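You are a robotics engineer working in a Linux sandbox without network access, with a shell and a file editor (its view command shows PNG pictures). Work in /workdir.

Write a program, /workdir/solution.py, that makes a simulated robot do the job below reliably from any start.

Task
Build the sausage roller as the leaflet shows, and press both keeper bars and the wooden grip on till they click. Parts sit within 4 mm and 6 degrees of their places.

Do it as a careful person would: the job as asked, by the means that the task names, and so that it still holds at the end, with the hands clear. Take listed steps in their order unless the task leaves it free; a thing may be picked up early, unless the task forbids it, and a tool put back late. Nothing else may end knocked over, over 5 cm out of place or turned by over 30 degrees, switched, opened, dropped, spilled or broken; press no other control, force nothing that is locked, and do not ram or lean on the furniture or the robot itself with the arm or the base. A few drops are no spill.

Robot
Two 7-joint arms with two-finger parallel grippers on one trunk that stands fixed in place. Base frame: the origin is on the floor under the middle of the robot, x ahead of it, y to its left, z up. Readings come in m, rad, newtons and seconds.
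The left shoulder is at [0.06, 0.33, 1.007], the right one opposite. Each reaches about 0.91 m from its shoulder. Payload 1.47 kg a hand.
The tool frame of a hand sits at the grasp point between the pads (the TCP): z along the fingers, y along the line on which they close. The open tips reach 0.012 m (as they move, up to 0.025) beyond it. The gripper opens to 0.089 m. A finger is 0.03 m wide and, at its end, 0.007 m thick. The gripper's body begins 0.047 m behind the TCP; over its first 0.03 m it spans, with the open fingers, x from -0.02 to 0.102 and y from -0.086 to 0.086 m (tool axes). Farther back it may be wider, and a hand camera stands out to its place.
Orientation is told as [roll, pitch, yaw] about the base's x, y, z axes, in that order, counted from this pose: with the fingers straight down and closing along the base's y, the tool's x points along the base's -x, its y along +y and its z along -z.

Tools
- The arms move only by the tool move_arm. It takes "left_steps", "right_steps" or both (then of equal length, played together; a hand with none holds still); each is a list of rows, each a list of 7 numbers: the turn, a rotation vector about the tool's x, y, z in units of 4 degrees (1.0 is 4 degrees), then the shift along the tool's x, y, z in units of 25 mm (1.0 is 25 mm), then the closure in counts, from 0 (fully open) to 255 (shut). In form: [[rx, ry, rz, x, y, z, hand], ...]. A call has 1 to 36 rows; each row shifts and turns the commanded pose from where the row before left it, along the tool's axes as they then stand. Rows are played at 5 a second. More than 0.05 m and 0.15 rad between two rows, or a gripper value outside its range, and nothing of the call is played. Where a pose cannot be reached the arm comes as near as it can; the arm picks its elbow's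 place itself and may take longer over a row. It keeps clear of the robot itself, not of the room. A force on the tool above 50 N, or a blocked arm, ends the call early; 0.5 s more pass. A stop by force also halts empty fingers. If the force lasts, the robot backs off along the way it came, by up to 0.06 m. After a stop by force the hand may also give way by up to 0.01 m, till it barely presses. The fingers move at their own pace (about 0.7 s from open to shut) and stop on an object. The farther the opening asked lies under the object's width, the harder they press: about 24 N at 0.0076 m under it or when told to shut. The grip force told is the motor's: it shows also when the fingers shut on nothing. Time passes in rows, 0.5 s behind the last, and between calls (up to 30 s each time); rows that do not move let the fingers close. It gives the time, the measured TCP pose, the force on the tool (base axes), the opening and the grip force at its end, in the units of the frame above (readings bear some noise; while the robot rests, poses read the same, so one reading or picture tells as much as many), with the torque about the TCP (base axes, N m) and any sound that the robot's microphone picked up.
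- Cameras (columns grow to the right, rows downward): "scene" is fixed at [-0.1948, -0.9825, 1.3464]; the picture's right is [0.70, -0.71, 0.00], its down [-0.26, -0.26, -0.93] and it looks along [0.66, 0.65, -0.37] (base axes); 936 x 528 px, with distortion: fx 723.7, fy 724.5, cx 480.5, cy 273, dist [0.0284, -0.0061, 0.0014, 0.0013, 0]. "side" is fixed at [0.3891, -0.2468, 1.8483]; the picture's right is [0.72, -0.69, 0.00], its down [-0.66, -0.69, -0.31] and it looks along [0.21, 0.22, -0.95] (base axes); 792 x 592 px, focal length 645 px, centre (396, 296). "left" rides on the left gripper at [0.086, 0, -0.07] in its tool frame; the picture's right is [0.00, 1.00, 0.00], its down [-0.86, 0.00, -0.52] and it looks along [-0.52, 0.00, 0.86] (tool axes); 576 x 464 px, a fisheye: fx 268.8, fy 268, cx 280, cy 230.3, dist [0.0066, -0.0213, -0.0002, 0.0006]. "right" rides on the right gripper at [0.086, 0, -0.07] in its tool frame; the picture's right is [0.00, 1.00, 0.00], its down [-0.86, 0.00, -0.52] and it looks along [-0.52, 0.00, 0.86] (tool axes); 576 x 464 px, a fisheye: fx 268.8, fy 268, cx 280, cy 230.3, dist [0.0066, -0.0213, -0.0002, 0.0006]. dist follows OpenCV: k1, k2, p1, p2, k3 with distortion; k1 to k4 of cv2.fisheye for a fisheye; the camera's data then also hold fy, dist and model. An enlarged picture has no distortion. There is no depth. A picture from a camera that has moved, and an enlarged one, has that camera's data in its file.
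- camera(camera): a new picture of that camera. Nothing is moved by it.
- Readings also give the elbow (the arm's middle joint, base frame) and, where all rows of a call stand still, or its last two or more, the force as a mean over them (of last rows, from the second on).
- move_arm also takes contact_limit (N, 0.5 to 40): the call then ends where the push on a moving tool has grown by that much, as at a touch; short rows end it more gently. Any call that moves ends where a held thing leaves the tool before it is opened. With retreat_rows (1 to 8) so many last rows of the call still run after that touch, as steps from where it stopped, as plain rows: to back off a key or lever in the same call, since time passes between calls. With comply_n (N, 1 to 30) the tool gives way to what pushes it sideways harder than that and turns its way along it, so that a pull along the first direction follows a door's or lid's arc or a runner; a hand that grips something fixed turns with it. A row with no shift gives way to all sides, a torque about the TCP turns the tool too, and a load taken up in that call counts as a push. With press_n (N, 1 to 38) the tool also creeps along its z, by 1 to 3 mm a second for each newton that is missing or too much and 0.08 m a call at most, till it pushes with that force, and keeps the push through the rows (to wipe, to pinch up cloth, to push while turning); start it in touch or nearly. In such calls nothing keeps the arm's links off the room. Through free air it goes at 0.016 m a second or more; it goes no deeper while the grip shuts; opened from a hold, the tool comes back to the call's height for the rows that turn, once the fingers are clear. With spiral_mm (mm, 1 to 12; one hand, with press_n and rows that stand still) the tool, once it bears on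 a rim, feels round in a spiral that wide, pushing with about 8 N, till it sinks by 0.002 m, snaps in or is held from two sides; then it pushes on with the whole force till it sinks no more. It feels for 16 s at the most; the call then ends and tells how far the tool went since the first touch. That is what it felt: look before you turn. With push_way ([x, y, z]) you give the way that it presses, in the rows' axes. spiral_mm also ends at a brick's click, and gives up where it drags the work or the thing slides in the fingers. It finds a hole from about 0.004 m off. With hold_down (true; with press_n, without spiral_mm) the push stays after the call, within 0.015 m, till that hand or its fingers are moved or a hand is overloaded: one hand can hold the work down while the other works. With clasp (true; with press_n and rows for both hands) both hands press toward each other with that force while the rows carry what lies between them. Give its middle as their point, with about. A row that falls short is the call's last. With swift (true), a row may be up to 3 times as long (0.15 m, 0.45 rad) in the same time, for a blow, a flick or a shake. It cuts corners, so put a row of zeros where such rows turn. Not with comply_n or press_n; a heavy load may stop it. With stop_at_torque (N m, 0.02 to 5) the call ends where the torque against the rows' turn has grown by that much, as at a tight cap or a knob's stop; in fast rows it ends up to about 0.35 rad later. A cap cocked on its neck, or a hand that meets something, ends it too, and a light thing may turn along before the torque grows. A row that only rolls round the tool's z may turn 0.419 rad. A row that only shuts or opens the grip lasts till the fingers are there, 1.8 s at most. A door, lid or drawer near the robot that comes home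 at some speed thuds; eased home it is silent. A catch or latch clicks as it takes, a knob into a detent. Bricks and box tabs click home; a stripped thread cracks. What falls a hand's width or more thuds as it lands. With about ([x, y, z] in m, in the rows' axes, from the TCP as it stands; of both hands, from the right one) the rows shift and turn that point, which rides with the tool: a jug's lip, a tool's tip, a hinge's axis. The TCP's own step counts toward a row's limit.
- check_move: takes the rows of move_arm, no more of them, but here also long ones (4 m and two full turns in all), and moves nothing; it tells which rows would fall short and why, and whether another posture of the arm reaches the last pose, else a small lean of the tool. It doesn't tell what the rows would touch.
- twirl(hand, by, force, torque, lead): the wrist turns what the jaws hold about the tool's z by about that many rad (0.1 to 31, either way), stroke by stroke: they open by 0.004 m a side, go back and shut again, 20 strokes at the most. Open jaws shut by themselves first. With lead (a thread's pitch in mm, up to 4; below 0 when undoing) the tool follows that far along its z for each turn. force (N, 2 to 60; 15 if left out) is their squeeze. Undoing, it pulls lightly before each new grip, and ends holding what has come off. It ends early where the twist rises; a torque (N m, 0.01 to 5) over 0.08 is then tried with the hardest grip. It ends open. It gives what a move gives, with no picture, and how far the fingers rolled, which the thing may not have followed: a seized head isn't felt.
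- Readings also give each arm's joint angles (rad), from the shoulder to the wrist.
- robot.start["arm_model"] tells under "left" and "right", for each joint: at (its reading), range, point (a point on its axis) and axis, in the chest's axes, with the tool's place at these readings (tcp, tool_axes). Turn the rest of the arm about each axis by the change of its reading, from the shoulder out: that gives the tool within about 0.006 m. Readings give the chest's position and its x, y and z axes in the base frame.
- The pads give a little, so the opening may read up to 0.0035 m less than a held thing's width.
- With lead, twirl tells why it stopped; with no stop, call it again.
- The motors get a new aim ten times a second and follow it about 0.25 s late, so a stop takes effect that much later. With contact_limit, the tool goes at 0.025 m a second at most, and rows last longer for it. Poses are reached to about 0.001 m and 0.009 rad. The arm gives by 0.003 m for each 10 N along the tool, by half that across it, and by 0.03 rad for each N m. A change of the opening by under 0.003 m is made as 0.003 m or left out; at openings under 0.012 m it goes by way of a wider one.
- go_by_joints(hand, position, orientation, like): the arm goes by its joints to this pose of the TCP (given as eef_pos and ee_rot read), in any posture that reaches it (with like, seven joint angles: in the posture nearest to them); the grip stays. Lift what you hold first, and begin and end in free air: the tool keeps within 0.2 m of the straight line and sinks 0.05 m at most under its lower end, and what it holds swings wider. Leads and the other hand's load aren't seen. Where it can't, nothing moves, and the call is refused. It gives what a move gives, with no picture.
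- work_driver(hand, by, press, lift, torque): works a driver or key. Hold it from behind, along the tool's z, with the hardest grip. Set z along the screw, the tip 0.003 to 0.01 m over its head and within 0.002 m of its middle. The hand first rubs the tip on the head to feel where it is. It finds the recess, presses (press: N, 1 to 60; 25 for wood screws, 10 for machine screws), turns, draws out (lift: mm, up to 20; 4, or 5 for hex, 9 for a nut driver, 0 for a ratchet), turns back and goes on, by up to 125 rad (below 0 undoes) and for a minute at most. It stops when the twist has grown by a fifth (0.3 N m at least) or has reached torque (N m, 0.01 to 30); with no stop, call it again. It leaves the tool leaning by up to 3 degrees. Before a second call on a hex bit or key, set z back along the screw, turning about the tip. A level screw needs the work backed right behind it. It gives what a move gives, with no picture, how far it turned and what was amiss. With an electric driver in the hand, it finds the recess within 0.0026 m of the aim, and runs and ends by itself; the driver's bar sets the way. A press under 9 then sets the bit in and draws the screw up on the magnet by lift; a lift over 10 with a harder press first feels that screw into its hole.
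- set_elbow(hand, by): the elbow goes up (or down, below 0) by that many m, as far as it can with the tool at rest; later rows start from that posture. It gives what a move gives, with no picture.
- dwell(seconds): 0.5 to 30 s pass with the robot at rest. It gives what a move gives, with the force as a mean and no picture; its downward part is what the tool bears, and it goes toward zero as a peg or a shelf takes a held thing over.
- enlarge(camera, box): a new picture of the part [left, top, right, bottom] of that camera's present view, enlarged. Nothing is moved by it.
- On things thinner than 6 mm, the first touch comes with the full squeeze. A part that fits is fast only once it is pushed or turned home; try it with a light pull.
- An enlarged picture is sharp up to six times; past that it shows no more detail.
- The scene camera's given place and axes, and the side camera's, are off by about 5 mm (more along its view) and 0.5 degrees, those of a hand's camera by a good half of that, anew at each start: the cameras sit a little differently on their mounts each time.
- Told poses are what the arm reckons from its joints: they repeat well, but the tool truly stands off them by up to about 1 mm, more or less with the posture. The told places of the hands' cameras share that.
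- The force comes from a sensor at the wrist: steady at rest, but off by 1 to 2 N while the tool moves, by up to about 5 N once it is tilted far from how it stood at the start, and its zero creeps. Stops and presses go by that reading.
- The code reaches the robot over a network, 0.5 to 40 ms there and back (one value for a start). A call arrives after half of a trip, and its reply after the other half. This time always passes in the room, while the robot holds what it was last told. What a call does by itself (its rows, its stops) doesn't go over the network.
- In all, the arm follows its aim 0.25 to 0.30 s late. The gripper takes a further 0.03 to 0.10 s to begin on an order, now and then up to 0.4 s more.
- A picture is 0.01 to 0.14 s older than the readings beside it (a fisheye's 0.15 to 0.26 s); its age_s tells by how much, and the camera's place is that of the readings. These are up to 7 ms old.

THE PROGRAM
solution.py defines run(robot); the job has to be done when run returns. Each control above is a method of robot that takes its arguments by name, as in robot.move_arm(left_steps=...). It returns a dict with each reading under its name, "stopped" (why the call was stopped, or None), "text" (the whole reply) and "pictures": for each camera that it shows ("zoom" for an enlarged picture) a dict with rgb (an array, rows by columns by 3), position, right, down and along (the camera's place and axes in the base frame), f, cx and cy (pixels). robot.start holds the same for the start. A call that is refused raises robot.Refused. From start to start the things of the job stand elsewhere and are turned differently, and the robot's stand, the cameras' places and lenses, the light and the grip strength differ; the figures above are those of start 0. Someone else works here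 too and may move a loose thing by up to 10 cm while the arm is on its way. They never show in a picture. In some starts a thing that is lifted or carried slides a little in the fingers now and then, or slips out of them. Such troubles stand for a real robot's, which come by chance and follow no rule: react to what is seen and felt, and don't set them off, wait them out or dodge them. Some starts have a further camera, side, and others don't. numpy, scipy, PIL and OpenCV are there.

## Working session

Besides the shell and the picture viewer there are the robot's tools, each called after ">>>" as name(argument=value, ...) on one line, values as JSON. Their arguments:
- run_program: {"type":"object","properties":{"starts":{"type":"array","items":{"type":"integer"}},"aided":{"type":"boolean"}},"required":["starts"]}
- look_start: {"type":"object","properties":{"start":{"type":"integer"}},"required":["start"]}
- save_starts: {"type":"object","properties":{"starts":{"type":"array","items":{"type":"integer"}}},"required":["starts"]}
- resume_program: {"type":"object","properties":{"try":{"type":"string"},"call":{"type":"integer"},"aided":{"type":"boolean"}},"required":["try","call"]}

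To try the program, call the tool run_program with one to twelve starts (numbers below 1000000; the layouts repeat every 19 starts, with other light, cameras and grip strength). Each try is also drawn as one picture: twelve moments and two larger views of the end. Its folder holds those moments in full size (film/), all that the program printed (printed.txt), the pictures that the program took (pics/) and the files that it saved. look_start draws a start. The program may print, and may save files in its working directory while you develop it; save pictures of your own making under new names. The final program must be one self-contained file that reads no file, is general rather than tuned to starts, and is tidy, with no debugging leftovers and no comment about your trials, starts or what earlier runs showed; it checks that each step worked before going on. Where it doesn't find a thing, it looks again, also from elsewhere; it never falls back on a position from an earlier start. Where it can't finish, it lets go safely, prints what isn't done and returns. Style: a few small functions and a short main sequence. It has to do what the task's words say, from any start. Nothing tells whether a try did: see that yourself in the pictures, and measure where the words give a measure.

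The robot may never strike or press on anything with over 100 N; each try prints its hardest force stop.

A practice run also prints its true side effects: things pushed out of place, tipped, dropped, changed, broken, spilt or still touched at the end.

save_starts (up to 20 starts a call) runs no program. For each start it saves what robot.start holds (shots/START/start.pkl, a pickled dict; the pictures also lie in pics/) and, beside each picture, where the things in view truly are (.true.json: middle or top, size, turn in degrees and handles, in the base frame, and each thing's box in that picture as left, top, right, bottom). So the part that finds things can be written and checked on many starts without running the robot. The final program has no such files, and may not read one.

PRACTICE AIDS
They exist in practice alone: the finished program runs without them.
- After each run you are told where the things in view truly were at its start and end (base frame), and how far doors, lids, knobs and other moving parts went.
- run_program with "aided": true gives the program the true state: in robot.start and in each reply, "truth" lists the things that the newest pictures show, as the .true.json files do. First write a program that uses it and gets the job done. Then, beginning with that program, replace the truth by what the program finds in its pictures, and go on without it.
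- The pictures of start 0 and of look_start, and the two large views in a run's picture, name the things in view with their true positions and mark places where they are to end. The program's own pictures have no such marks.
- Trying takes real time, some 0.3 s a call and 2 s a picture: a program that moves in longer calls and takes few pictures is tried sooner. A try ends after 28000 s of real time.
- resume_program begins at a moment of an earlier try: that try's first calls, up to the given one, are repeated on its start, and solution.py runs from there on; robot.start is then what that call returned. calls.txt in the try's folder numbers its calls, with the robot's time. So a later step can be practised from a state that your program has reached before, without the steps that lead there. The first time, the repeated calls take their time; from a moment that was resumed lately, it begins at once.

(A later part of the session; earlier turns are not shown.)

```bash
cd /workdir && cat src/a_geo.py src/b_see.py
```

```text
"""Builds the sausage roller. Lengths are in mm, angles in degrees, poses are 4 x 4 matrices."""
from collections import namedtuple
from contextlib import suppress
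from functools import cache
from itertools import product

import cv2
import numpy as np
from numpy.linalg import inv, norm
from scipy.spatial.transform import Rotation

X, Y, Z = np.eye(3)
SIGNS = (-1, 1)
TABLE = 740


# Geometry

def turn(vector):
    return Rotation.from_rotvec(vector, degrees=True).as_matrix()


def pose(at=(0, 0, 0), axes=np.eye(3)):
    T = np.eye(4)
    T[:3, :3], T[:3, 3] = axes, at
    return T


def twist(step):
    """The pose of six numbers: a shift and a rotation vector."""
    return pose(step[:3], turn(step[3:]))


def untwist(T):
    return np.r_[T[:3, 3], Rotation.from_matrix(T[:3, :3]).as_rotvec(degrees=True)]


def spun(vector):
    return pose(axes=turn(vector))


def raised(T, height):
    return pose(height * Z) @ T


def carry(T, points):
    return np.asarray(points, float) @ T[:3, :3].T + T[:3, 3]


def wrap(angle):
    return (angle + 180) % 360 - 180


def bearing(vector):
    return np.degrees(np.arctan2(vector[1], vector[0]))


def heading(T):
    """Level axes that head the way of this pose."""
    return turn(bearing(T[:, 0]) * Z)


def spots(xs, ys):
    return list(product(xs, ys))


def both(*values):
    return [k * value for value in values for k in SIGNS]


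class Shape:
    """A rigid thing: the edges that a picture shows of it, and the boxes and cylinders that it fills."""

    def __init__(self):
        self.edges, self.cones, self.solids = [], [], []

    def line(self, a, b, count):
        a, b = np.array(a, float), np.array(b, float)
        along = np.linspace(0, 1, 2 * count + 1)[1::2, None]
        self.edges.append(np.c_[a + along * (b - a), np.tile((b - a) / norm(b - a), (count, 1))])

    def ring(self, centre, axis, radius, count):
        u, v = np.roll(axis, 1), np.roll(axis, 2)
        angle = np.linspace(0, 2 * np.pi, count, endpoint=False)[:, None]
        self.edges.append(np.c_[centre + radius * (np.cos(angle) * u + np.sin(angle) * v),
                                np.cos(angle) * v - np.sin(angle) * u])

    def solid(self, low, high, axis=None):
        low, high = np.array(low, float), np.array(high, float)
        self.solids.append(((low + high) / 2, abs(high - low) / 2, axis))

    def lathe(self, origin, axis, profile, count):
        """A turned body; the profile lists places along the axis with their radii."""
        for (s0, r0), (s1, r1) in zip(profile, profile[1:]):
            for k in np.linspace(0, 1, 2 * count + 1)[1::2]:
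                self.cones.append([*(origin + (s0 + k * (s1 - s0)) * axis), *axis, r0 + k * (r1 - r0),
                                   (r1 - r0) / (s1 - s0)])
            across = min(r0, r1) * (1 - abs(axis))
            self.solid(origin + s0 * axis - across, origin + s1 * axis + across, axis)

    def outline(self, eye):
        """The edge points that face the eye, silhouettes of round parts included, and their directions."""
        rows = list(self.edges)
        if self.cones:
            centre, axis, radius, slope = np.split(np.array(self.cones), [3, 6, 7], axis=1)
            height = ((eye - centre) * axis).sum(1, keepdims=True)
            out = eye - centre - height * axis
            far = norm(out, axis=1, keepdims=True) + 1e-9
            cos = (radius + slope * height) / far
            for side in (-1, 1):
                ray = (cos * out + side * np.sqrt(np.maximum(1 - cos ** 2, 0)) * np.cross(axis, out)) / far
                rows.append(np.c_[centre + radius * ray, axis + slope * ray][abs(cos[:, 0]) < 1])
        rows = np.vstack(rows)
        rows = rows[~self.hides(eye, rows[:, :3], -0.15)]
        return rows[:, :3], rows[:, 3:]

    def hides(self, eye, points, margin):
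        """Which of the points lie behind one of the solids."""
        hidden = np.zeros(len(points), bool)
        ray = eye - points + 1e-9
        for centre, half, axis in self.solids:
            start, half = points - centre, half + margin
            ends = np.sort([(-half - start) / ray, (half - start) / ray], axis=0)
            enter, leave = ends[0].max(1), ends[1].min(1)
            if axis is not None:
                flat = 1 - abs(axis)
                a, b, c = ray ** 2 @ flat, start * ray @ flat, start ** 2 @ flat - (half * flat).max() ** 2
                root = np.sqrt(np.maximum(b * b - a * c, 0))
                enter, leave = np.maximum(enter, (-b - root) / a), np.minimum(leave, (-b + root) / a)
            hidden |= np.maximum(enter, 0) < np.minimum(leave, 1)
        return hidden

    def distance(self, points, nearest):
        """How near the nearest of the points comes to the solids, or the given distance if none is nearer."""
        for centre, half, axis in self.solids:
            near = points[(abs(points - centre) < half + nearest).all(1)] - centre
            out = abs(near) - half
            if axis is not None:
                flat = 1 - abs(axis)
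                out = np.c_[out @ abs(axis), norm(near * flat, axis=1) - (half * flat).max()]
            nearest = (norm(np.maximum(out, 0), axis=1) + np.minimum(out.max(1), 0)).min(initial=nearest)
        return nearest


# The things of the kit. A part's x runs along its length; the frame's x points to its tab.

def frame_shape():
    s = Shape()
    for i in SIGNS:
        s.solid([i * 69, -128, 0], [i * 95, 128, 4])
        s.solid([-69, i * 100, 0], [69, i * 128, 4])
        for z in (0, 4):
            s.line([i * 69, -100, z], [i * 69, 100, z], 24)
            s.line([-69, i * 100, z], [69, i * 100, z], 20)
            s.line([-95, i * 128, z], [95, i * 128, z], 20)
            s.line([95, i * 16, z], [146, i * 16, z], 12)
            s.line([146, 0, z], [146, i * 16, z], 5)
            for j in SIGNS:
                s.line([i * 95, j * 20, z], [i * 95, j * 128, z], 12)
    for x, j in product((-82, 82), SIGNS):
        s.solid([x - 6.4, j * 110, 4], [x + 6.4, j * 126, 44])
        s.lathe(np.array([x, j * 118, 0]), Z, [(44, 3), (53, 3)], 4)
        s.ring([x, j * 118, 54], Z, 2, 8)
        for y in (110, 126):
            s.line([x - 6.4, j * y, 44], [x + 6.4, j * y, 44], 5)
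        for k in SIGNS:
            s.solid([x + k * 2.35, j * 100, 4], [x + k * 6.4, j * 110, 42])
            s.line([x + k * 6.4, j * 100, 44], [x + k * 6.4, j * 126, 44], 10)
            s.line([x + k * 3.8, j * 100, 44], [x + k * 3.8, j * 110, 44], 4)
            for y in (100, 126):
                s.line([x + k * 6.4, j * y, 4], [x + k * 6.4, j * y, 44], 8)
    s.solid([95, -16, 0], [146, 16, 4])
    s.lathe(130 * X, Z, [(4, 4.9), (27, 4.9)], 6)
    s.ring([130, 0, 28], Z, 3.9, 12)
    return s


def rail_shape():
    s = Shape()
    s.solid([-109.5, -2, -20], [109.5, 2, 8])
    ends = [-109.5, *(40 * notch + k * 6.5 for notch in range(-2, 3) for k in SIGNS), 109.5]
    for a, b in zip(ends[::2], ends[1::2]):
        s.solid([a, -2, 8], [b, 2, 20])
        for k, x in zip(SIGNS, (a, b)):
            s.line([a, 2 * k, 20], [b, 2 * k, 20], 6)
            s.line([x, -1.5, 20], [x, 1.5, 20], 4)
    for notch, k in product(range(-80, 81, 40), SIGNS):
        s.line([notch - 3.5, 2 * k, 8], [notch + 3.5, 2 * k, 8], 2)
        s.line([notch + 3.5 * k, -1.5, 17], [notch + 3.5 * k, 1.5, 17], 2)
        for j in SIGNS:
            s.line([notch + 3.5 * k, 2 * j, 8], [notch + 3.5 * k, 2 * j, 17], 2)
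    for k in SIGNS:
        s.line([-109.5, 2 * k, -20], [109.5, 2 * k, -20], 12)
        for j in SIGNS:
            s.line([109.5 * j, 2 * k, -20], [109.5 * j, 2 * k, 20], 6)
    return s


def bar_shape():
    s = Shape()
    s.solid([-126, -7, -7], [126, 7, 7])
    for k in SIGNS:
        for z in (-7, 7):
            s.line([-126, 7 * k, z], [126, 7 * k, z], 25)
            s.line([126 * k, -6, z], [126 * k, 6, z], 8)
    return s


def holes_shape():
    """The sides of the two holes in a bar's top."""
    s = Shape()
    for x, y in spots(both(118), both(3.6)):
        s.line([x - 1.5, y, 7], [x + 1.5, y, 7], 8)
    return s


def roller_shape():
    s = Shape()
    s.lathe(0 * X, X, [(-72, 11), (72, 11)], 12)
    for k in SIGNS:
        s.lathe(0 * X, k * X, [(73, 5.5), (78, 5.5)], 5)
        s.lathe(0 * X, k * X, [(79, 3), (90, 3)], 8)
        for along, radius, count in ((73, 10, 24), (78.8, 4.7, 12), (91, 2.2, 8)):
            s.ring(k * along * X, X, radius, count)
    return s


def grip_shape():
    s = Shape()
    s.lathe(0 * X, X, [(-33, 12), (-21, 12), (-9, 12), (2, 12.9), (13, 14.1), (20, 14.3), (29, 13.2), (33, 5.7)], 5)
    s.ring(-33 * X, X, 12, 32)
    s.ring(29 * X, X, 13.2, 24)
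    return s


def tray_shape(half_width):
    s = Shape()
    s.solid([-140, -half_width, 0], [140, half_width, 4])
    for k in SIGNS:
        s.solid([140 * k, -half_width, 0], [137 * k, half_width, 14])
        s.solid([-140, half_width * k, 0], [140, (half_width - 3) * k, 14])
        for inset, z in ((0, 0), (0, 14), (3, 14)):
            x, y = 140 - inset, half_width - inset
            s.line([x * k, -y, z], [x * k, y, z], 20)
            s.line([-x, y * k, z], [x, y * k, z], 20)
    return s


def box_shape(*half):
    s = Shape()
    s.solid(np.negative(half), half)
    return s


def tip_of(width):
    """How far the finger tips reach past the TCP at this opening."""
    return 24.5 - 12.5 * (max(width - 30, 0) / 59) ** 1.5


def hand_shape(width, camera=True, margin=0):
    """The gripper at this opening, in the tool's axes."""
    s, tip = Shape(), tip_of(width)
    for k in SIGNS:
        for half, thick, back, front in ((16, 7, 42, 0), (9, 13, 60, 10), (18, 36, 75, 40)):
            s.solid([-half, k * width / 2, tip - back], [half, k * (width / 2 + thick), tip - front])
    s.solid([-30, -50, -150], [30, 50, -44])
    s.solid([-60, -25, -125], [-30, 25, -80])
    if camera:
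        s.solid([30, -18, -105], [108, 18, -65])
    s.solids = [(centre, half + margin, axis) for centre, half, axis in s.solids]
    return s


SHAPES = {"frame": frame_shape(), "rail": rail_shape(), "bar": bar_shape(), "roller": roller_shape(),
          "grip": grip_shape(), "holes": holes_shape(), "rail tray": tray_shape(130), "roller tray": tray_shape(115)}
HALF_LENGTH = {"frame": 146, "rail": 109.5, "bar": 126, "roller": 91, "grip": 33}
# How far a part's body reaches from its middle: along, and at the least and most across.
BODY = {"rail": (105, 2, 20), "bar": (120, 7, 10), "roller": (68, 11, 11), "grip": (25, 12, 14)}
UPRIGHT = turn(-90 * Y)
SEATS = [
    *(("rail", pose([82 * k, 0, 24], turn(90 * Z))) for k in SIGNS),
    *(("roller", pose([0, y, 35])) for y in range(-80, 81, 40)),
    *(("bar", pose([82 * k, 0, 51], turn(90 * Z))) for k in SIGNS),
    ("grip", pose([130, 0, 37], UPRIGHT)),
]


def ends(kind):
    return np.outer(SIGNS, X) * HALF_LENGTH[kind]


class Thing:
    """A thing at a pose, with how far it may be off and how well pictures bore that out."""

    def __init__(self, kind, T, doubt=None, score=1.0, shape=None):
        self.kind, self.T, self.doubt, self.score, self.shape = kind, T, doubt, score, shape or SHAPES[kind]

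    def ends(self):
        return carry(self.T, ends(self.kind))

    def core(self):
        return carry(self.T, np.outer(np.linspace(-1, 1, 61), BODY[self.kind][0] * X))

    def distance(self, points, at_most=10):
        return self.shape.distance(carry(inv(self.T), points), at_most)


# Seeing

class View:
    """A picture, its camera's pose and the things that may stand in the way."""

    def __init__(self, picture, mount=np.eye(4), screens=()):
        self.data, self.screens = picture, list(screens)
        axes = np.array([picture["right"], picture["down"], picture["along"]]).T
        self.T = pose(1000 * np.array(picture["position"]), Rotation.from_matrix(axes).as_matrix()) @ mount
        self.image = cv2.GaussianBlur(np.log(picture["rgb"].astype(np.float32) + 20), (0, 0), 0.8)

    def pixels(self, points):
        x, y, z = np.moveaxis(carry(inv(self.T), points), -1, 0)
        lens = self.data
        if lens.get("model") == "fisheye":
            off = np.hypot(x, y) + 1e-9
            angle = np.arctan2(off, z)
            scale = angle * np.polyval([*lens["dist"][::-1], 1], np.minimum(angle, 1.3) ** 2) / off
        else:
            scale = 1 / np.maximum(z, 1e-3)
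        return np.stack([lens["cx"] + lens["f"] * scale * x, lens["cy"] + lens.get("fy", lens["f"]) * scale * y], -1)

    def inside(self, uv):
        lens, (height, width) = self.data, self.image.shape[:2]
        ok = (uv.min(-1) > 3) & (uv[..., 0] < width - 4) & (uv[..., 1] < height - 4)
        if lens.get("model") == "fisheye":
            ok &= norm(uv - [lens["cx"], lens["cy"]], axis=-1) < 1.03 * lens["f"]
        return ok

    def sample(self, uv):
        return cv2.remap(self.image, uv.astype(np.float32), None, cv2.INTER_LINEAR, borderMode=cv2.BORDER_REPLICATE)

    def edges(self, shape, T):
        """The shape's edge points in sight, their normals in the picture and their pixels per mm."""
        eye = self.T[:3, 3]
        points, ways = shape.outline(carry(inv(T), eye))
        points, ways = carry(T, points), ways @ T[:3, :3].T
        uv = self.pixels(points)
        along = self.pixels(points + ways) - uv
        scale = norm(self.pixels(points + self.T[:3, 0]) - uv, axis=1)
        ok = self.inside(uv) & (norm(along, axis=1) > 0.25 * scale)
        for screen, at in self.screens:
            ok[ok] = ~screen.hides(carry(inv(at), eye), carry(inv(at), points[ok]), 0.3)
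        return points[ok], along[ok, ::-1] * [1, -1] / norm(along[ok], axis=1, keepdims=True), scale[ok]

    def contrasts(self, points, normal, reach, count):
        """For each point the picture's contrast at so many steps along its normal, reach pixels to either side."""
        across = self.pixels(points)[:, None] + np.linspace(-reach, reach, count).T[..., None] * normal[:, None]
        side = (normal[:, ::-1] * [1, -1])[:, None]
        gap = np.maximum(2 * reach / count, 0.75)[:, None, None] * normal[:, None]
        slope = sum(self.sample(across + k * side + gap) - self.sample(across + k * side - gap) for k in (-2, 0, 2))
        contrast = norm(slope, axis=2) / 3
        return contrast, contrast * (contrast >= cv2.dilate(contrast, np.ones((1, 3))))

    def offsets(self, points, normal, reach):
        """For each point the way to the likeliest edge along its normal, and how clear that edge is."""
        contrast, peaks = self.contrasts(points, normal, reach, 25)
        steps, each = np.linspace(-1, 1, 25), np.arange(len(points))
        best = (peaks * np.exp(-2 * steps ** 2))[:, 1:-1].argmax(1) + 1
        before, top, after = (contrast[each, best + k] for k in (-1, 0, 1))
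        way = steps[best] + np.clip((before - after) / np.minimum(before - 2 * top + after, -1e-6), -1, 1) / 24
        return way * reach, (np.minimum(peaks[each, best] / 0.08, 1) * (1 - way ** 2)) ** 2

    def leverage(self, T, points, normal):
        """How far the points move along their normals for each of the six numbers of a twist of T."""
        slopes = ((self.pixels(points + np.eye(3)[:, None]) - self.pixels(points)) * normal).sum(2).T @ T[:3, :3]
        return np.c_[slopes, np.radians(np.cross(carry(inv(T), points), slopes))]


LYING = (3, 3, 0.3, 0.1, 0.1, 2.5)
FREE = (3, 3, 3, 2, 2, 2)
PERCHED = (3, 3, 4, 8, 4, 2)
GUESSES = np.random.default_rng(0).normal(size=(3000, 6))


def vote(views, shape, T, basis, spread):
    """Of many twists about the basis, the one that lays most of the shape's edges on edges of the pictures."""
    levers, evidence = [np.zeros((1, 6))], [np.zeros((1, 91), "f")]
    for view in views:
        points, normal, scale = view.edges(shape, T)
        if len(points):
            peaks = view.contrasts(points, normal, 15 * scale, 91)[1]
            evidence.append(peaks / (peaks + 0.1))
            levers.append(3 * view.leverage(basis, points, normal) / scale[:, None] * spread)
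    levers, evidence, best = np.vstack(levers), np.vstack(evidence), np.zeros((60, 6))
    for width, blur in ((1.3, 5), (0.3, 3), (0.1, 3)):
        guesses = np.repeat(best, len(GUESSES) // len(best), 0) + width * GUESSES
        widened = cv2.blur(cv2.dilate(evidence, np.ones((1, 3))), (blur, 1))
        votes = np.take_along_axis(widened, np.clip(45.5 + levers @ guesses.T, 0, 90).astype(int), 1).sum(0)
        best = guesses[np.argsort(0.5 * (guesses ** 2).sum(1) - votes)[:len(best)]]
    return best[0] * spread


def fit(views, kind, T, spread=LYING, axes=np.eye(3), reach=2.5, mount_spread=None):
    """Lay a thing's edges on the pictures' edges, straying from T by about spread along and about the axes.

    Gives the thing, scored by the share of its edges that were found. With mount_spread the camera is taken
    to stray on its mount too, and the views are corrected for that.
    """
    shape, basis, cameras = SHAPES[kind], pose(T[:3, 3], axes), [view.T for view in views]
    sigma = np.r_[spread[:3], np.multiply(spread[3:], 3 if kind == "grip" else 1), mount_spread or 6 * [1e-4]]
    x, trust = np.zeros(12), sigma ** -2
    for share in () if mount_spread else (1, 0.6, 0.3):
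        at = basis @ twist(x[:6])
        x[:6] += vote(views, shape, at @ inv(basis) @ T, at, share * sigma[:6])
    for within in np.geomspace(reach, 0.7, 6):
        at = basis @ twist(x[:6])
        normal_matrix, pull, found = np.diag(trust), -trust * x, [np.zeros(5)]
        for view in views:
            points, normal, scale = view.edges(shape, at @ inv(basis) @ T)
            if len(points):
                offset, clear = view.offsets(points, normal, np.maximum(within * scale, 2))
                rows = np.c_[view.leverage(at, points, normal), -view.leverage(view.T, points, normal)]
                weight = clear / ((0.4 * scale) ** 2 + 1)
                normal_matrix += weight * rows.T @ rows
                pull += weight * offset @ rows
                found.append(clear)
        x += np.linalg.solve(normal_matrix, pull)
        for view, camera in zip(views, cameras):
            view.T = camera @ twist(x[6:])
    return Thing(kind, basis @ twist(x[:6]) @ inv(basis) @ T, spread, np.concatenate(found).mean())


# The ways a thing may rest: its kind, its pose over the support, and the heights at which its outline shows.
RESTS = [
    ("frame", pose(), (2, 6)),
    ("rail tray", pose(), (12, 16)),
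    ("roller tray", pose(), (12, 16)),
    ("rail", pose(20 * Z), (38, 42)),
    ("rail", pose(2 * Z, turn(90 * X)), (2, 5)),
    ("rail", pose(14 * Z, turn(50 * X)), (0, 30)),
    ("bar", pose(7 * Z), (12, 16)),
    ("roller", pose(11 * Z), (2, 20)),
    ("grip", pose(13.3 * Z, turn(-3 * Y)), (4, 22)),
    ("grip", pose(33 * Z, UPRIGHT), (48, 66)),
]
CELL = 1.5


def marks_of(kind, rest):
    """What tells a part beside its outline: paints, each with spots that show it (1) or that do not (-1)."""
    half = 7 + 23 * abs(rest[0, 0])
    return {"roller": [(1, spots(range(-66, 67, 12), [0]), "gleam"), (-1, spots(both(100), both(0, 4)), "gleam"),
                       (1, spots(both(76), both(1.5)), "dark"), (-1, spots(both(76), both(15)), "dark")],
            "bar": [(1, spots(range(-110, 111, 20), both(3)), "black")],
            "grip": [(1, spots(np.linspace(-half, half, 7), both(7)), "red"),
                     (-1, spots(both(half + 12), both(0, 19)), "red")]}.get(kind, [])


def paints(image):
    """How much each cell of a top view shows each paint, and an edge in each of 16 directions; in per cent."""
    white = np.median(image[image[..., 2] >= np.percentile(image[..., 2], 75)], axis=0)
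    red, green, blue = np.moveaxis(image - white, 2, 0)
    bright = image[..., 2] - cv2.medianBlur(np.uint8(40 * image[..., 2]), 25) / 40
    dark = cv2.medianBlur(np.uint8(40 * image[..., 0]), 71) / 40 - image[..., 0]
    maps = {"gleam": cv2.dilate(bright, np.ones((5, 5))) / 0.3, "dark": dark / 0.5,
            "black": np.minimum(dark / 0.4, (0.22 + blue - green) / 0.12),
            "red": np.minimum(red - green - 0.14, red - 2 * green + blue - 0.02) / 0.08}
    maps = {name: np.clip(paint, 0, 1) for name, paint in maps.items()}
    slope = cv2.Sobel(image, -1, 0, 1) + 1j * cv2.Sobel(image, -1, 1, 0)
    grain = -(slope ** 2).sum(2) / ((abs(slope) ** 2).sum(2) + 0.06)
    maps |= {k: (grain * np.exp(-2j * np.pi * k / 16)).real for k in range(16)}
    return {name: np.int16(100 * paint) for name, paint in maps.items()}


def search(view, kind, rest, heights, floor):
    """The likeliest poses of a thing that rests so on a floor, in the stretch of table under a view, with scores."""
    points, ways = SHAPES[kind].outline(carry(inv(rest), [0.1, 0.1, 900]))
    points, ways = carry(rest, points), ways @ rest[:3, :3].T
    shown = (points[:, 2] > heights[0]) & (points[:, 2] < heights[1]) & (abs(ways[:, 2]) < 0.7)
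    groups = [(1, points[shown, :2], np.arctan2(ways[shown, 1], ways[shown, 0])), *marks_of(kind, rest)]
    full = 100 * sum(weight > 0 for weight, _, _ in groups)
    rim, size = int(max(norm(group, axis=1).max() for _, group, _ in groups) / CELL) + 2, 308
    steps = CELL * (np.arange(size + 2 * rim) - size // 2 - rim)
    ground = np.stack(np.meshgrid(710 + steps, view.T[1, 3] + steps, floor + np.mean(heights), indexing="ij"), -1)
    uv = view.pixels(ground[:, :, 0])
    maps = {name: paint * view.inside(uv) for name, paint in paints(view.sample(uv)).items()}
    best, yaws = np.zeros((size, size), "f"), np.zeros((size, size))
    for yaw in np.arange(0, 360 if kind in ("frame", "rail", "grip") else 180, 90 / rim):
        score = np.zeros_like(best)
        for weight, group, paint in groups:
            cells = np.rint(rim + np.array(group) @ turn(yaw * Z)[:2, :2].T / CELL).astype(int)
            names = [paint] * len(cells) if isinstance(paint, str) else np.rint(16 * (paint / np.pi + yaw / 180)) % 16
            total = sum(maps[name][i:i + size, j:j + size] for name, (i, j) in zip(names, cells))
            score += np.float32(weight / len(cells) / full) * total
        yaws[score > best] = yaw
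        best = np.maximum(best, score)
    found = []
    while len(found) < 10:
        i, j = np.unravel_index(best.argmax(), best.shape)
        found.append((best[i, j], pose([*ground[i + rim, j + rim, 0, :2], floor], turn(yaws[i, j] * Z)) @ rest))
        cv2.ellipse(best, (j, i), (rim // 2, 8), 90 - yaws[i, j], 0, 360, 0, -1)
    return found


STARTS = np.array([6 * [0], 6 * [1], [1, -1, -1, 1, -1, -1], [-1, 1, -1, -1, 1, -1], [-1, -1, 1, -1, -1, 1]])


def refit(views, kind, T, spread):
    """The best of several fits from starts round about T; a rail or grip may also lie the other way round."""
    basis = pose(T[:3, 3], heading(T))
    yaws = (0, 180) if kind == "grip" or kind == "rail" and T[2, 2] < 0.95 else (0,)
    starts = [basis @ twist(step * spread) @ spun(yaw * Z) @ inv(basis) @ T for step, yaw in product(STARTS, yaws)]
    return max((fit(views, kind, start, spread, heading(T)) for start in starts), key=lambda thing: thing.score)


def locate(views, part):
    """A loose part as these views show it, whether it lies flat or on something, and a bar with its holes."""
    seen = refit(views, part.kind, part.T, part.doubt)
    perched = refit(views, part.kind, seen.T, PERCHED)
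    if perched.score > seen.score + 0.06 * (part.doubt == LYING):
        seen = perched
    if part.kind == "bar":
        facing = max((seen.T @ spun(roll * X) for roll in range(0, 360, 90)),
                     key=lambda T: T[:3, 2] @ (views[0].T - T)[:3, 3])
        seen.T = facing @ spun(90 * X * (fit(views, "holes", facing, 6 * [0.1], reach=1).score < 0.25))
    return seen
```

```bash
cd /workdir && cat src/c_arm.py src/d_plan.py
```

```text
# The arms

DOWN = np.diag([-1.0, 1.0, -1.0])
CAMERA = pose([86, 0, -70], np.array([[0, 1, 0], [-0.8559, 0, -0.5171], [-0.5171, 0, 0.8559]]).T)
LONGEST = 643
READY = np.radians([0, 0, 0, 130, 0, 30, 0]).tolist()


class Trouble(Exception):
    """A step did not work."""


class NewPlan(Trouble):
    """A closer look has shown that a step has to be planned again."""


def pointing(roll, pitch, yaw):
    """The tool's axes for an orientation as the robot tells it."""
    return Rotation.from_euler("xyz", [roll, pitch, yaw], degrees=True).as_matrix() @ DOWN


def angles_of(T):
    return Rotation.from_matrix(T[:3, :3] @ DOWN).as_euler("xyz", degrees=True)


def camera_over(spot, height, yaw, pitch=25):
    """The tool pose that puts the hand's camera at this height over a spot of the table."""
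    axes = pointing(0, pitch, yaw)
    return pose([*spot, TABLE + height] - axes @ CAMERA[:3, 3], axes)


class Arm:
    def __init__(self, robot, side):
        self.robot, self.side = robot, side
        model = robot.start["arm_model"][side]
        self.shoulder = 1000 * (np.array(robot.start["chest position"]) + model["point"][0])
        self.outward, self.twist_sign = np.sign(self.shoulder[1]), np.sign(model["axis"][6][2])
        self.home = camera_over([620, 350 * self.outward], 340, 180)
        self.closure, self.mount, self.calibrated, self.clicked = 0, np.eye(4), False, False
        self.kind = self.held = self.origin = None
        self.note(robot.start)
        self.aim = self.T

    def note(self, reply):
        def read(name):
            return np.array(reply[f"{self.side}_{name}"])
        self.T = pose(1000 * read("eef_pos"), pointing(*np.degrees(read("ee_rot"))))
        self.width, self.force = 1000 * read("grip_width"), read("force")
        self.joints = np.degrees(read("joint angles"))

    def stretch(self, T):
        """How far from the shoulder the wrist has to stand for this tool pose."""
        way = self.shoulder - T[..., :3, 3] + 247 * T[..., :3, 2]
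        along = (way * T[..., :3, 2]).sum(-1)
        return np.hypot(along, np.sqrt((way ** 2).sum(-1) - along ** 2) - 76)

    def drawn_in(self, T):
        while self.stretch(T) > LONGEST + 4:
            T = pose(0.002 * (self.shoulder - T[:3, 3]) * [1, 1, 0]) @ T
        return T

    def twist_for(self, T):
        """The last joint's angle for this tool pose; 0 has the camera on the far side."""
        return wrap(bearing(T[..., :3, 0].T) - bearing((T[..., :3, 3] - self.shoulder).T))

    def effort(self, T):
        """How awkward these tool poses are; infinite where the arm does not reach."""
        stretch, twist_angle, fingers = self.stretch(T), self.twist_for(T), T[..., :3, 2]
        out = (T[..., :3, 3] - self.shoulder)[..., :2]
        outward = (fingers[..., :2] * out).sum(-1) / norm(out, axis=-1)
        ok = (stretch < LONGEST) & (abs(twist_angle) < 150) & (fingers[..., 2] < -0.5) & (outward > -0.3)
        cost = np.maximum(stretch - 620, 0) / 20 + (twist_angle / 110) ** 2 + 6 * abs(T[..., 2, 1])
        return np.where(ok, cost + 5 * np.maximum(-T[..., 2, 0], 0), np.inf)

    def play(self, poses, rest=0, **options):
        """Run through the poses, then rest for some rows. Gives the reason if the arm stopped early."""
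        poses = [self.aim, *poses]
        steps = [untwist(inv(a) @ b) for a, b in zip(poses, poses[1:])] + rest * [np.zeros(6)]
        rows = [[*(step[3:] / 4).tolist(), *(step[:3] / 25).tolist(), self.closure] for step in steps]
        for first in range(0, len(rows), 36):
            reply = self.robot.move_arm(**{f"{self.side}_steps": rows[first:first + 36]}, **options)
            self.note(reply)
            self.clicked |= any(word in str(reply.get("heard")) for word in ("snap", "click"))
            if reply["stopped"]:
                break
        self.aim = self.T if reply["stopped"] else poses[-1] @ twist(untwist(inv(poses[-1]) @ self.T) / 2)
        return reply["stopped"]

    def move(self, *targets, step=35, **options):
        """Go through the targets in straight lines, drawn in where the arm is too short."""
        poses, here, twist_angle = [], self.aim, self.twist_sign * self.joints[6]
        for target in targets:
            a, b = angles_of(here), angles_of(target)
            swing = bearing(target[:3, 3] - self.shoulder) - bearing(here[:3, 3] - self.shoulder)
            about = self.twist_for(target) - twist_angle + swing
            change = np.r_[b[:2] - a[:2], about + wrap(b[2] - a[2] - about)]
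            way = target[:3, 3] - here[:3, 3]
            count = int(max(norm(way) / step, abs(change).sum() / 7.5)) + 1
            for k in np.arange(1, count + 1) / count:
                T = pose(here[:3, 3] + k * way, pointing(*(a + k * change)))
                poses.append(self.drawn_in(T) if k < 1 else T)
            here, twist_angle = target, self.twist_for(target)
        return self.play(poses, **options)

    def go(self, *targets, **options):
        """A move that has to arrive."""
        stopped = self.move(*targets, **options)
        if not stopped and norm((self.T - targets[-1])[:3, 3]) > 3:
            self.play([], rest=2)
            self.aim = self.T
            stopped = self.move(targets[-1], step=10, rest=3)
        if stopped or norm((self.T - targets[-1])[:3, 3]) > 5:
            raise Trouble(f"the {self.side} arm did not arrive ({stopped})")

    def settle(self, target, points, within=0.7):
        """Go to a pose and trim it till these points of the held thing stand plumb with their places."""
        for attempt in range(6):
            self.go(target, step=10, rest=2)
            if norm((carry(self.T, points) - carry(target, points))[:, :2], axis=1).max() < within + 0.1 * attempt:
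                break

    def travel(self, target, height, **options):
        """Go to a pose by way of at least this height over the table."""
        level = max(TABLE + height, min(self.aim[2, 3], target[2, 3]))
        corners = [self.drawn_in(raised(T, level - T[2, 3])) for T in (self.aim, target) if T[2, 3] < level - 1]
        self.go(*corners, target, **options)

    def park(self):
        """Go home with open fingers, and unwind the shoulder there."""
        def away():
            return norm(untwist(inv(self.home) @ self.T)) > 5
        if away():
            self.go(self.drawn_in(raised(self.aim, max(TABLE + 150 - self.aim[2, 3], 0))))
            self.open_to(89.9)
            with suppress(Trouble):
                self.go(self.home, rest=3)
        if away() or abs(self.joints[2]) > 40:
            self.note(self.robot.go_by_joints(hand=self.side, position=(self.home[:3, 3] / 1000).tolist(),
                                              orientation=np.radians(angles_of(self.home)).tolist(), like=READY))
            self.aim = self.T
            self.go(self.home, rest=3)

    def open_to(self, width):
        self.closure = float(np.clip((89.9 - width) / 0.352, 0, 255))

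    def holds(self):
        return self.width > 89.9 - 0.352 * self.closure + 1.5

    def grip(self, width):
        self.open_to(width)
        return self.play([], rest=2)

    def look(self, screens=(), around=None, size=None):
        """A picture of the hand's camera: whole, or enlarged to size mm round a point."""
        if around is None:
            picture = self.robot.camera(camera=self.side)["pictures"][self.side]
        else:
            lens = View(self.robot.start["pictures"][self.side])
            lens.T = self.T @ CAMERA @ self.mount
            half = lens.data["f"] * np.arctan(size / 2 / norm(around - lens.T[:3, 3]))
            limit = np.array(lens.image.shape[1::-1])
            middle = np.clip(lens.pixels(around), half, limit - half)
            box = np.clip([middle - half, middle + half], 0, limit).ravel().tolist()
            picture = self.robot.enlarge(camera=self.side, box=box)["pictures"]["zoom"]
        own = hand_shape(self.width, camera=False), self.T
        return View(picture, self.mount, [own, *((thing.shape, thing.T) for thing in screens)])


# Choosing grasps

@cache
def hand_points(width):
    """Points that fill the gripper and its camera."""
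    points = []
    for centre, half, _ in hand_shape(width).solids:
        gap = 4 if half.min() < 8 else 9
        points += product(*(np.linspace(c - h, c + h, int(2 * h / gap) + 2) for c, h in zip(centre, half)))
    return np.array(points)


def clearance(T, width, things):
    """How near the hand, so placed and opened, comes to the table or one of the things."""
    points = carry(T, hand_points(width))
    low = points[points[:, 2] < TABLE + 110]
    distances = [thing.distance(points if thing.kind == "hand" else low)
                 for thing in things if norm((thing.T - T)[:3, 3]) < 330]
    return min([points[:, 2].min() - TABLE, *distances])


# The holds on each thing: a cost, the side from which the hand comes, the width between the pads, and where
# along the thing, how deep and at what lean the pads may take it; the first of each is liked best.
# The depth is that of the pads' foremost corner past the thing's middle.
HOLDS = {
    "rail": [(0, pose(), 4, (0, *both(15, 30, 45, 60, 75)), (10, 6), (20, 10, 0, 30, 40)),
             *((0, spun(90 * k * X), 40, (0, *both(20, 40, 55, 70, 85)), (0.8,), (0, 10, 20)) for k in SIGNS)],
    "bar": [(0, spun(roll * X), 14, (0, *both(20, 40, 60, 80)), (3.5, 1), (15, 0, 25, 35)) for roll in (0, 90)],
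    "roller": [(0, pose(), 22, (0, *both(20, 40)), (7, 5, 3, 1.5), (0, 10, 20, 30)),
               (20, pose(), 22, (0,), (0, -1.5, -3), (0,))],
    "grip": [(0, pose(), 24, (-17, -22), (9, 6, 3), (0, 15, 30)),
             (0, spun(90 * Y), 28.5, (0,), (-9,), (0, 10, 20, 30)),
             (5, spun(90 * Z), 66, (0, *both(6)), (7,), (0, 15))],
    "frame": [(0, pose([130, 0, 16], turn(yaw * Z)), 9.8, (0,), (8,), (0, 15, 30)) for yaw in (0, 45, 90, 135)],
}


@cache
def grasps(kind):
    """The ways to hold a thing: a cost, the tool's pose in the thing's axes and the width between the pads."""
    ways = []
    for base, side, width, alongs, depths, leans in HOLDS[kind]:
        for along, depth, lean, end in product(alongs, depths, leans, (0, 180)):
            T = pose([0, 0, 16 * np.sin(np.radians(lean)) - depth], pointing(0, lean, 180)) @ pose(-tip_of(width) * Z)
            cost = abs((along - alongs[0]) / 22) ** 1.6 + (depths[0] - depth) ** 2 / 5 + abs(lean - leans[0]) / 15
            ways.append((base + cost, side @ pose(along * X) @ spun(end * Z) @ T, width))
    return sorted(ways, key=lambda way: way[0])


@cache
def likenesses(kind):
    """The turns of a thing that make no difference."""
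    rolls = range(0, 360, {"roller": 5, "grip": 5, "bar": 180}.get(kind, 360))
    yaws = [0] if kind in ("grip", "frame") else [0, 180]
    return np.array([spun(yaw * Z) @ spun(roll * X) for yaw, roll in product(yaws, rolls)])


def stance(poses, efforts, width, things, gaps, limit):
    """The cheapest of these tool poses at a part that has room: its cost, the pose and the opening."""
    best = limit, None, None
    for index in np.argsort(efforts)[:12]:
        T = poses[index]
        if efforts[index] >= best[0]:
            break
        if (shut := clearance(T, width, things)) > 1:
            for gap in gaps:
                room = min(gap, shut, clearance(T, width + 2 * gap, things))
                cost = efforts[index] + max(4 - room, 0) ** 2 / 2
                if room > 1 and cost < best[0] and clearance(T @ pose(-15 * Z), width + 2 * gap, things) > 1:
                    best = cost, T, width + 2 * gap
                if room == min(gap, shut):
                    break
    return best


Transfer = namedtuple("Transfer", "cost arm goal take opening give release width waiting")


def plan_transfer(arms, part, goal, things, holding=(), waiting=(), limit=20, ways=None):
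    """The cheapest way to bring a part to a goal in one grasp, clear of a hand that holds it or waits for it."""
    best = None
    for (cost, grasp, width), arm in product(ways or grasps(part.kind), arms):
        if cost >= limit:
            break
        takes, gives = (T @ likenesses(part.kind) @ grasp for T in (part.T, goal))
        taking, giving = arm.effort(takes), arm.effort(gives)
        take = stance(takes, taking, width, [*things, *holding], (8, 5, 2.5), limit - cost - giving.min())
        if take[1] is not None:
            give = stance(gives, giving, width, [*things, *waiting], (4, 2.5), limit - cost - take[0])
            if give[1] is not None:
                best = Transfer(cost + take[0] + give[0], arm, goal, *take[1:], *give[1:], width, waiting)
                limit = best.cost - 0.3
    return best


def meetings(part, taker):
    """Poses in the air at which a hand may take a part over: tipped toward that hand, or lengthwise to it."""
    tipped = turn(-45 * taker.outward * X) @ (UPRIGHT if part.kind == "grip" else np.eye(3))
    for x, share, axes in product((640, 580), (1, 0), (turn(90 * Z), tipped)):
        yield pose([x, share * np.clip(part.T[1, 3], -200, 200), TABLE + 110], axes)


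def plan_hand_over(giver, taker, part, goal, things):
    """The giver's transfer in a cheap pair of transfers by way of a meeting."""
    best, limit = None, 35
    for meeting in meetings(part, taker):
        alone = limit > 10 and plan_transfer([giver], part, meeting, things)
        for way in grasps(part.kind) if alone else ():
            second = plan_transfer([taker], Thing(part.kind, meeting), goal, things, ways=[way],
                                   limit=min(limit - alone.cost, 20))
            if second:
                waiting = [Thing("hand", second.take, shape=hand_shape(second.width + 20, margin=6))]
                if first := plan_transfer([giver], part, meeting, things, waiting=waiting, limit=limit - second.cost):
                    best, limit = first, first.cost + second.cost - 1
    return best


def plan_route(arms, part, goal, things):
    """The first transfer on a part's way: straight to the goal, or to where the other hand takes it over."""
    plan = plan_transfer(arms, part, goal, things)
    for giver, taker in (arms, arms[::-1]):
        if not plan and plan_transfer([giver], part, part.T, things):
            plan = plan_hand_over(giver, taker, part, goal, things)
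    return plan
```

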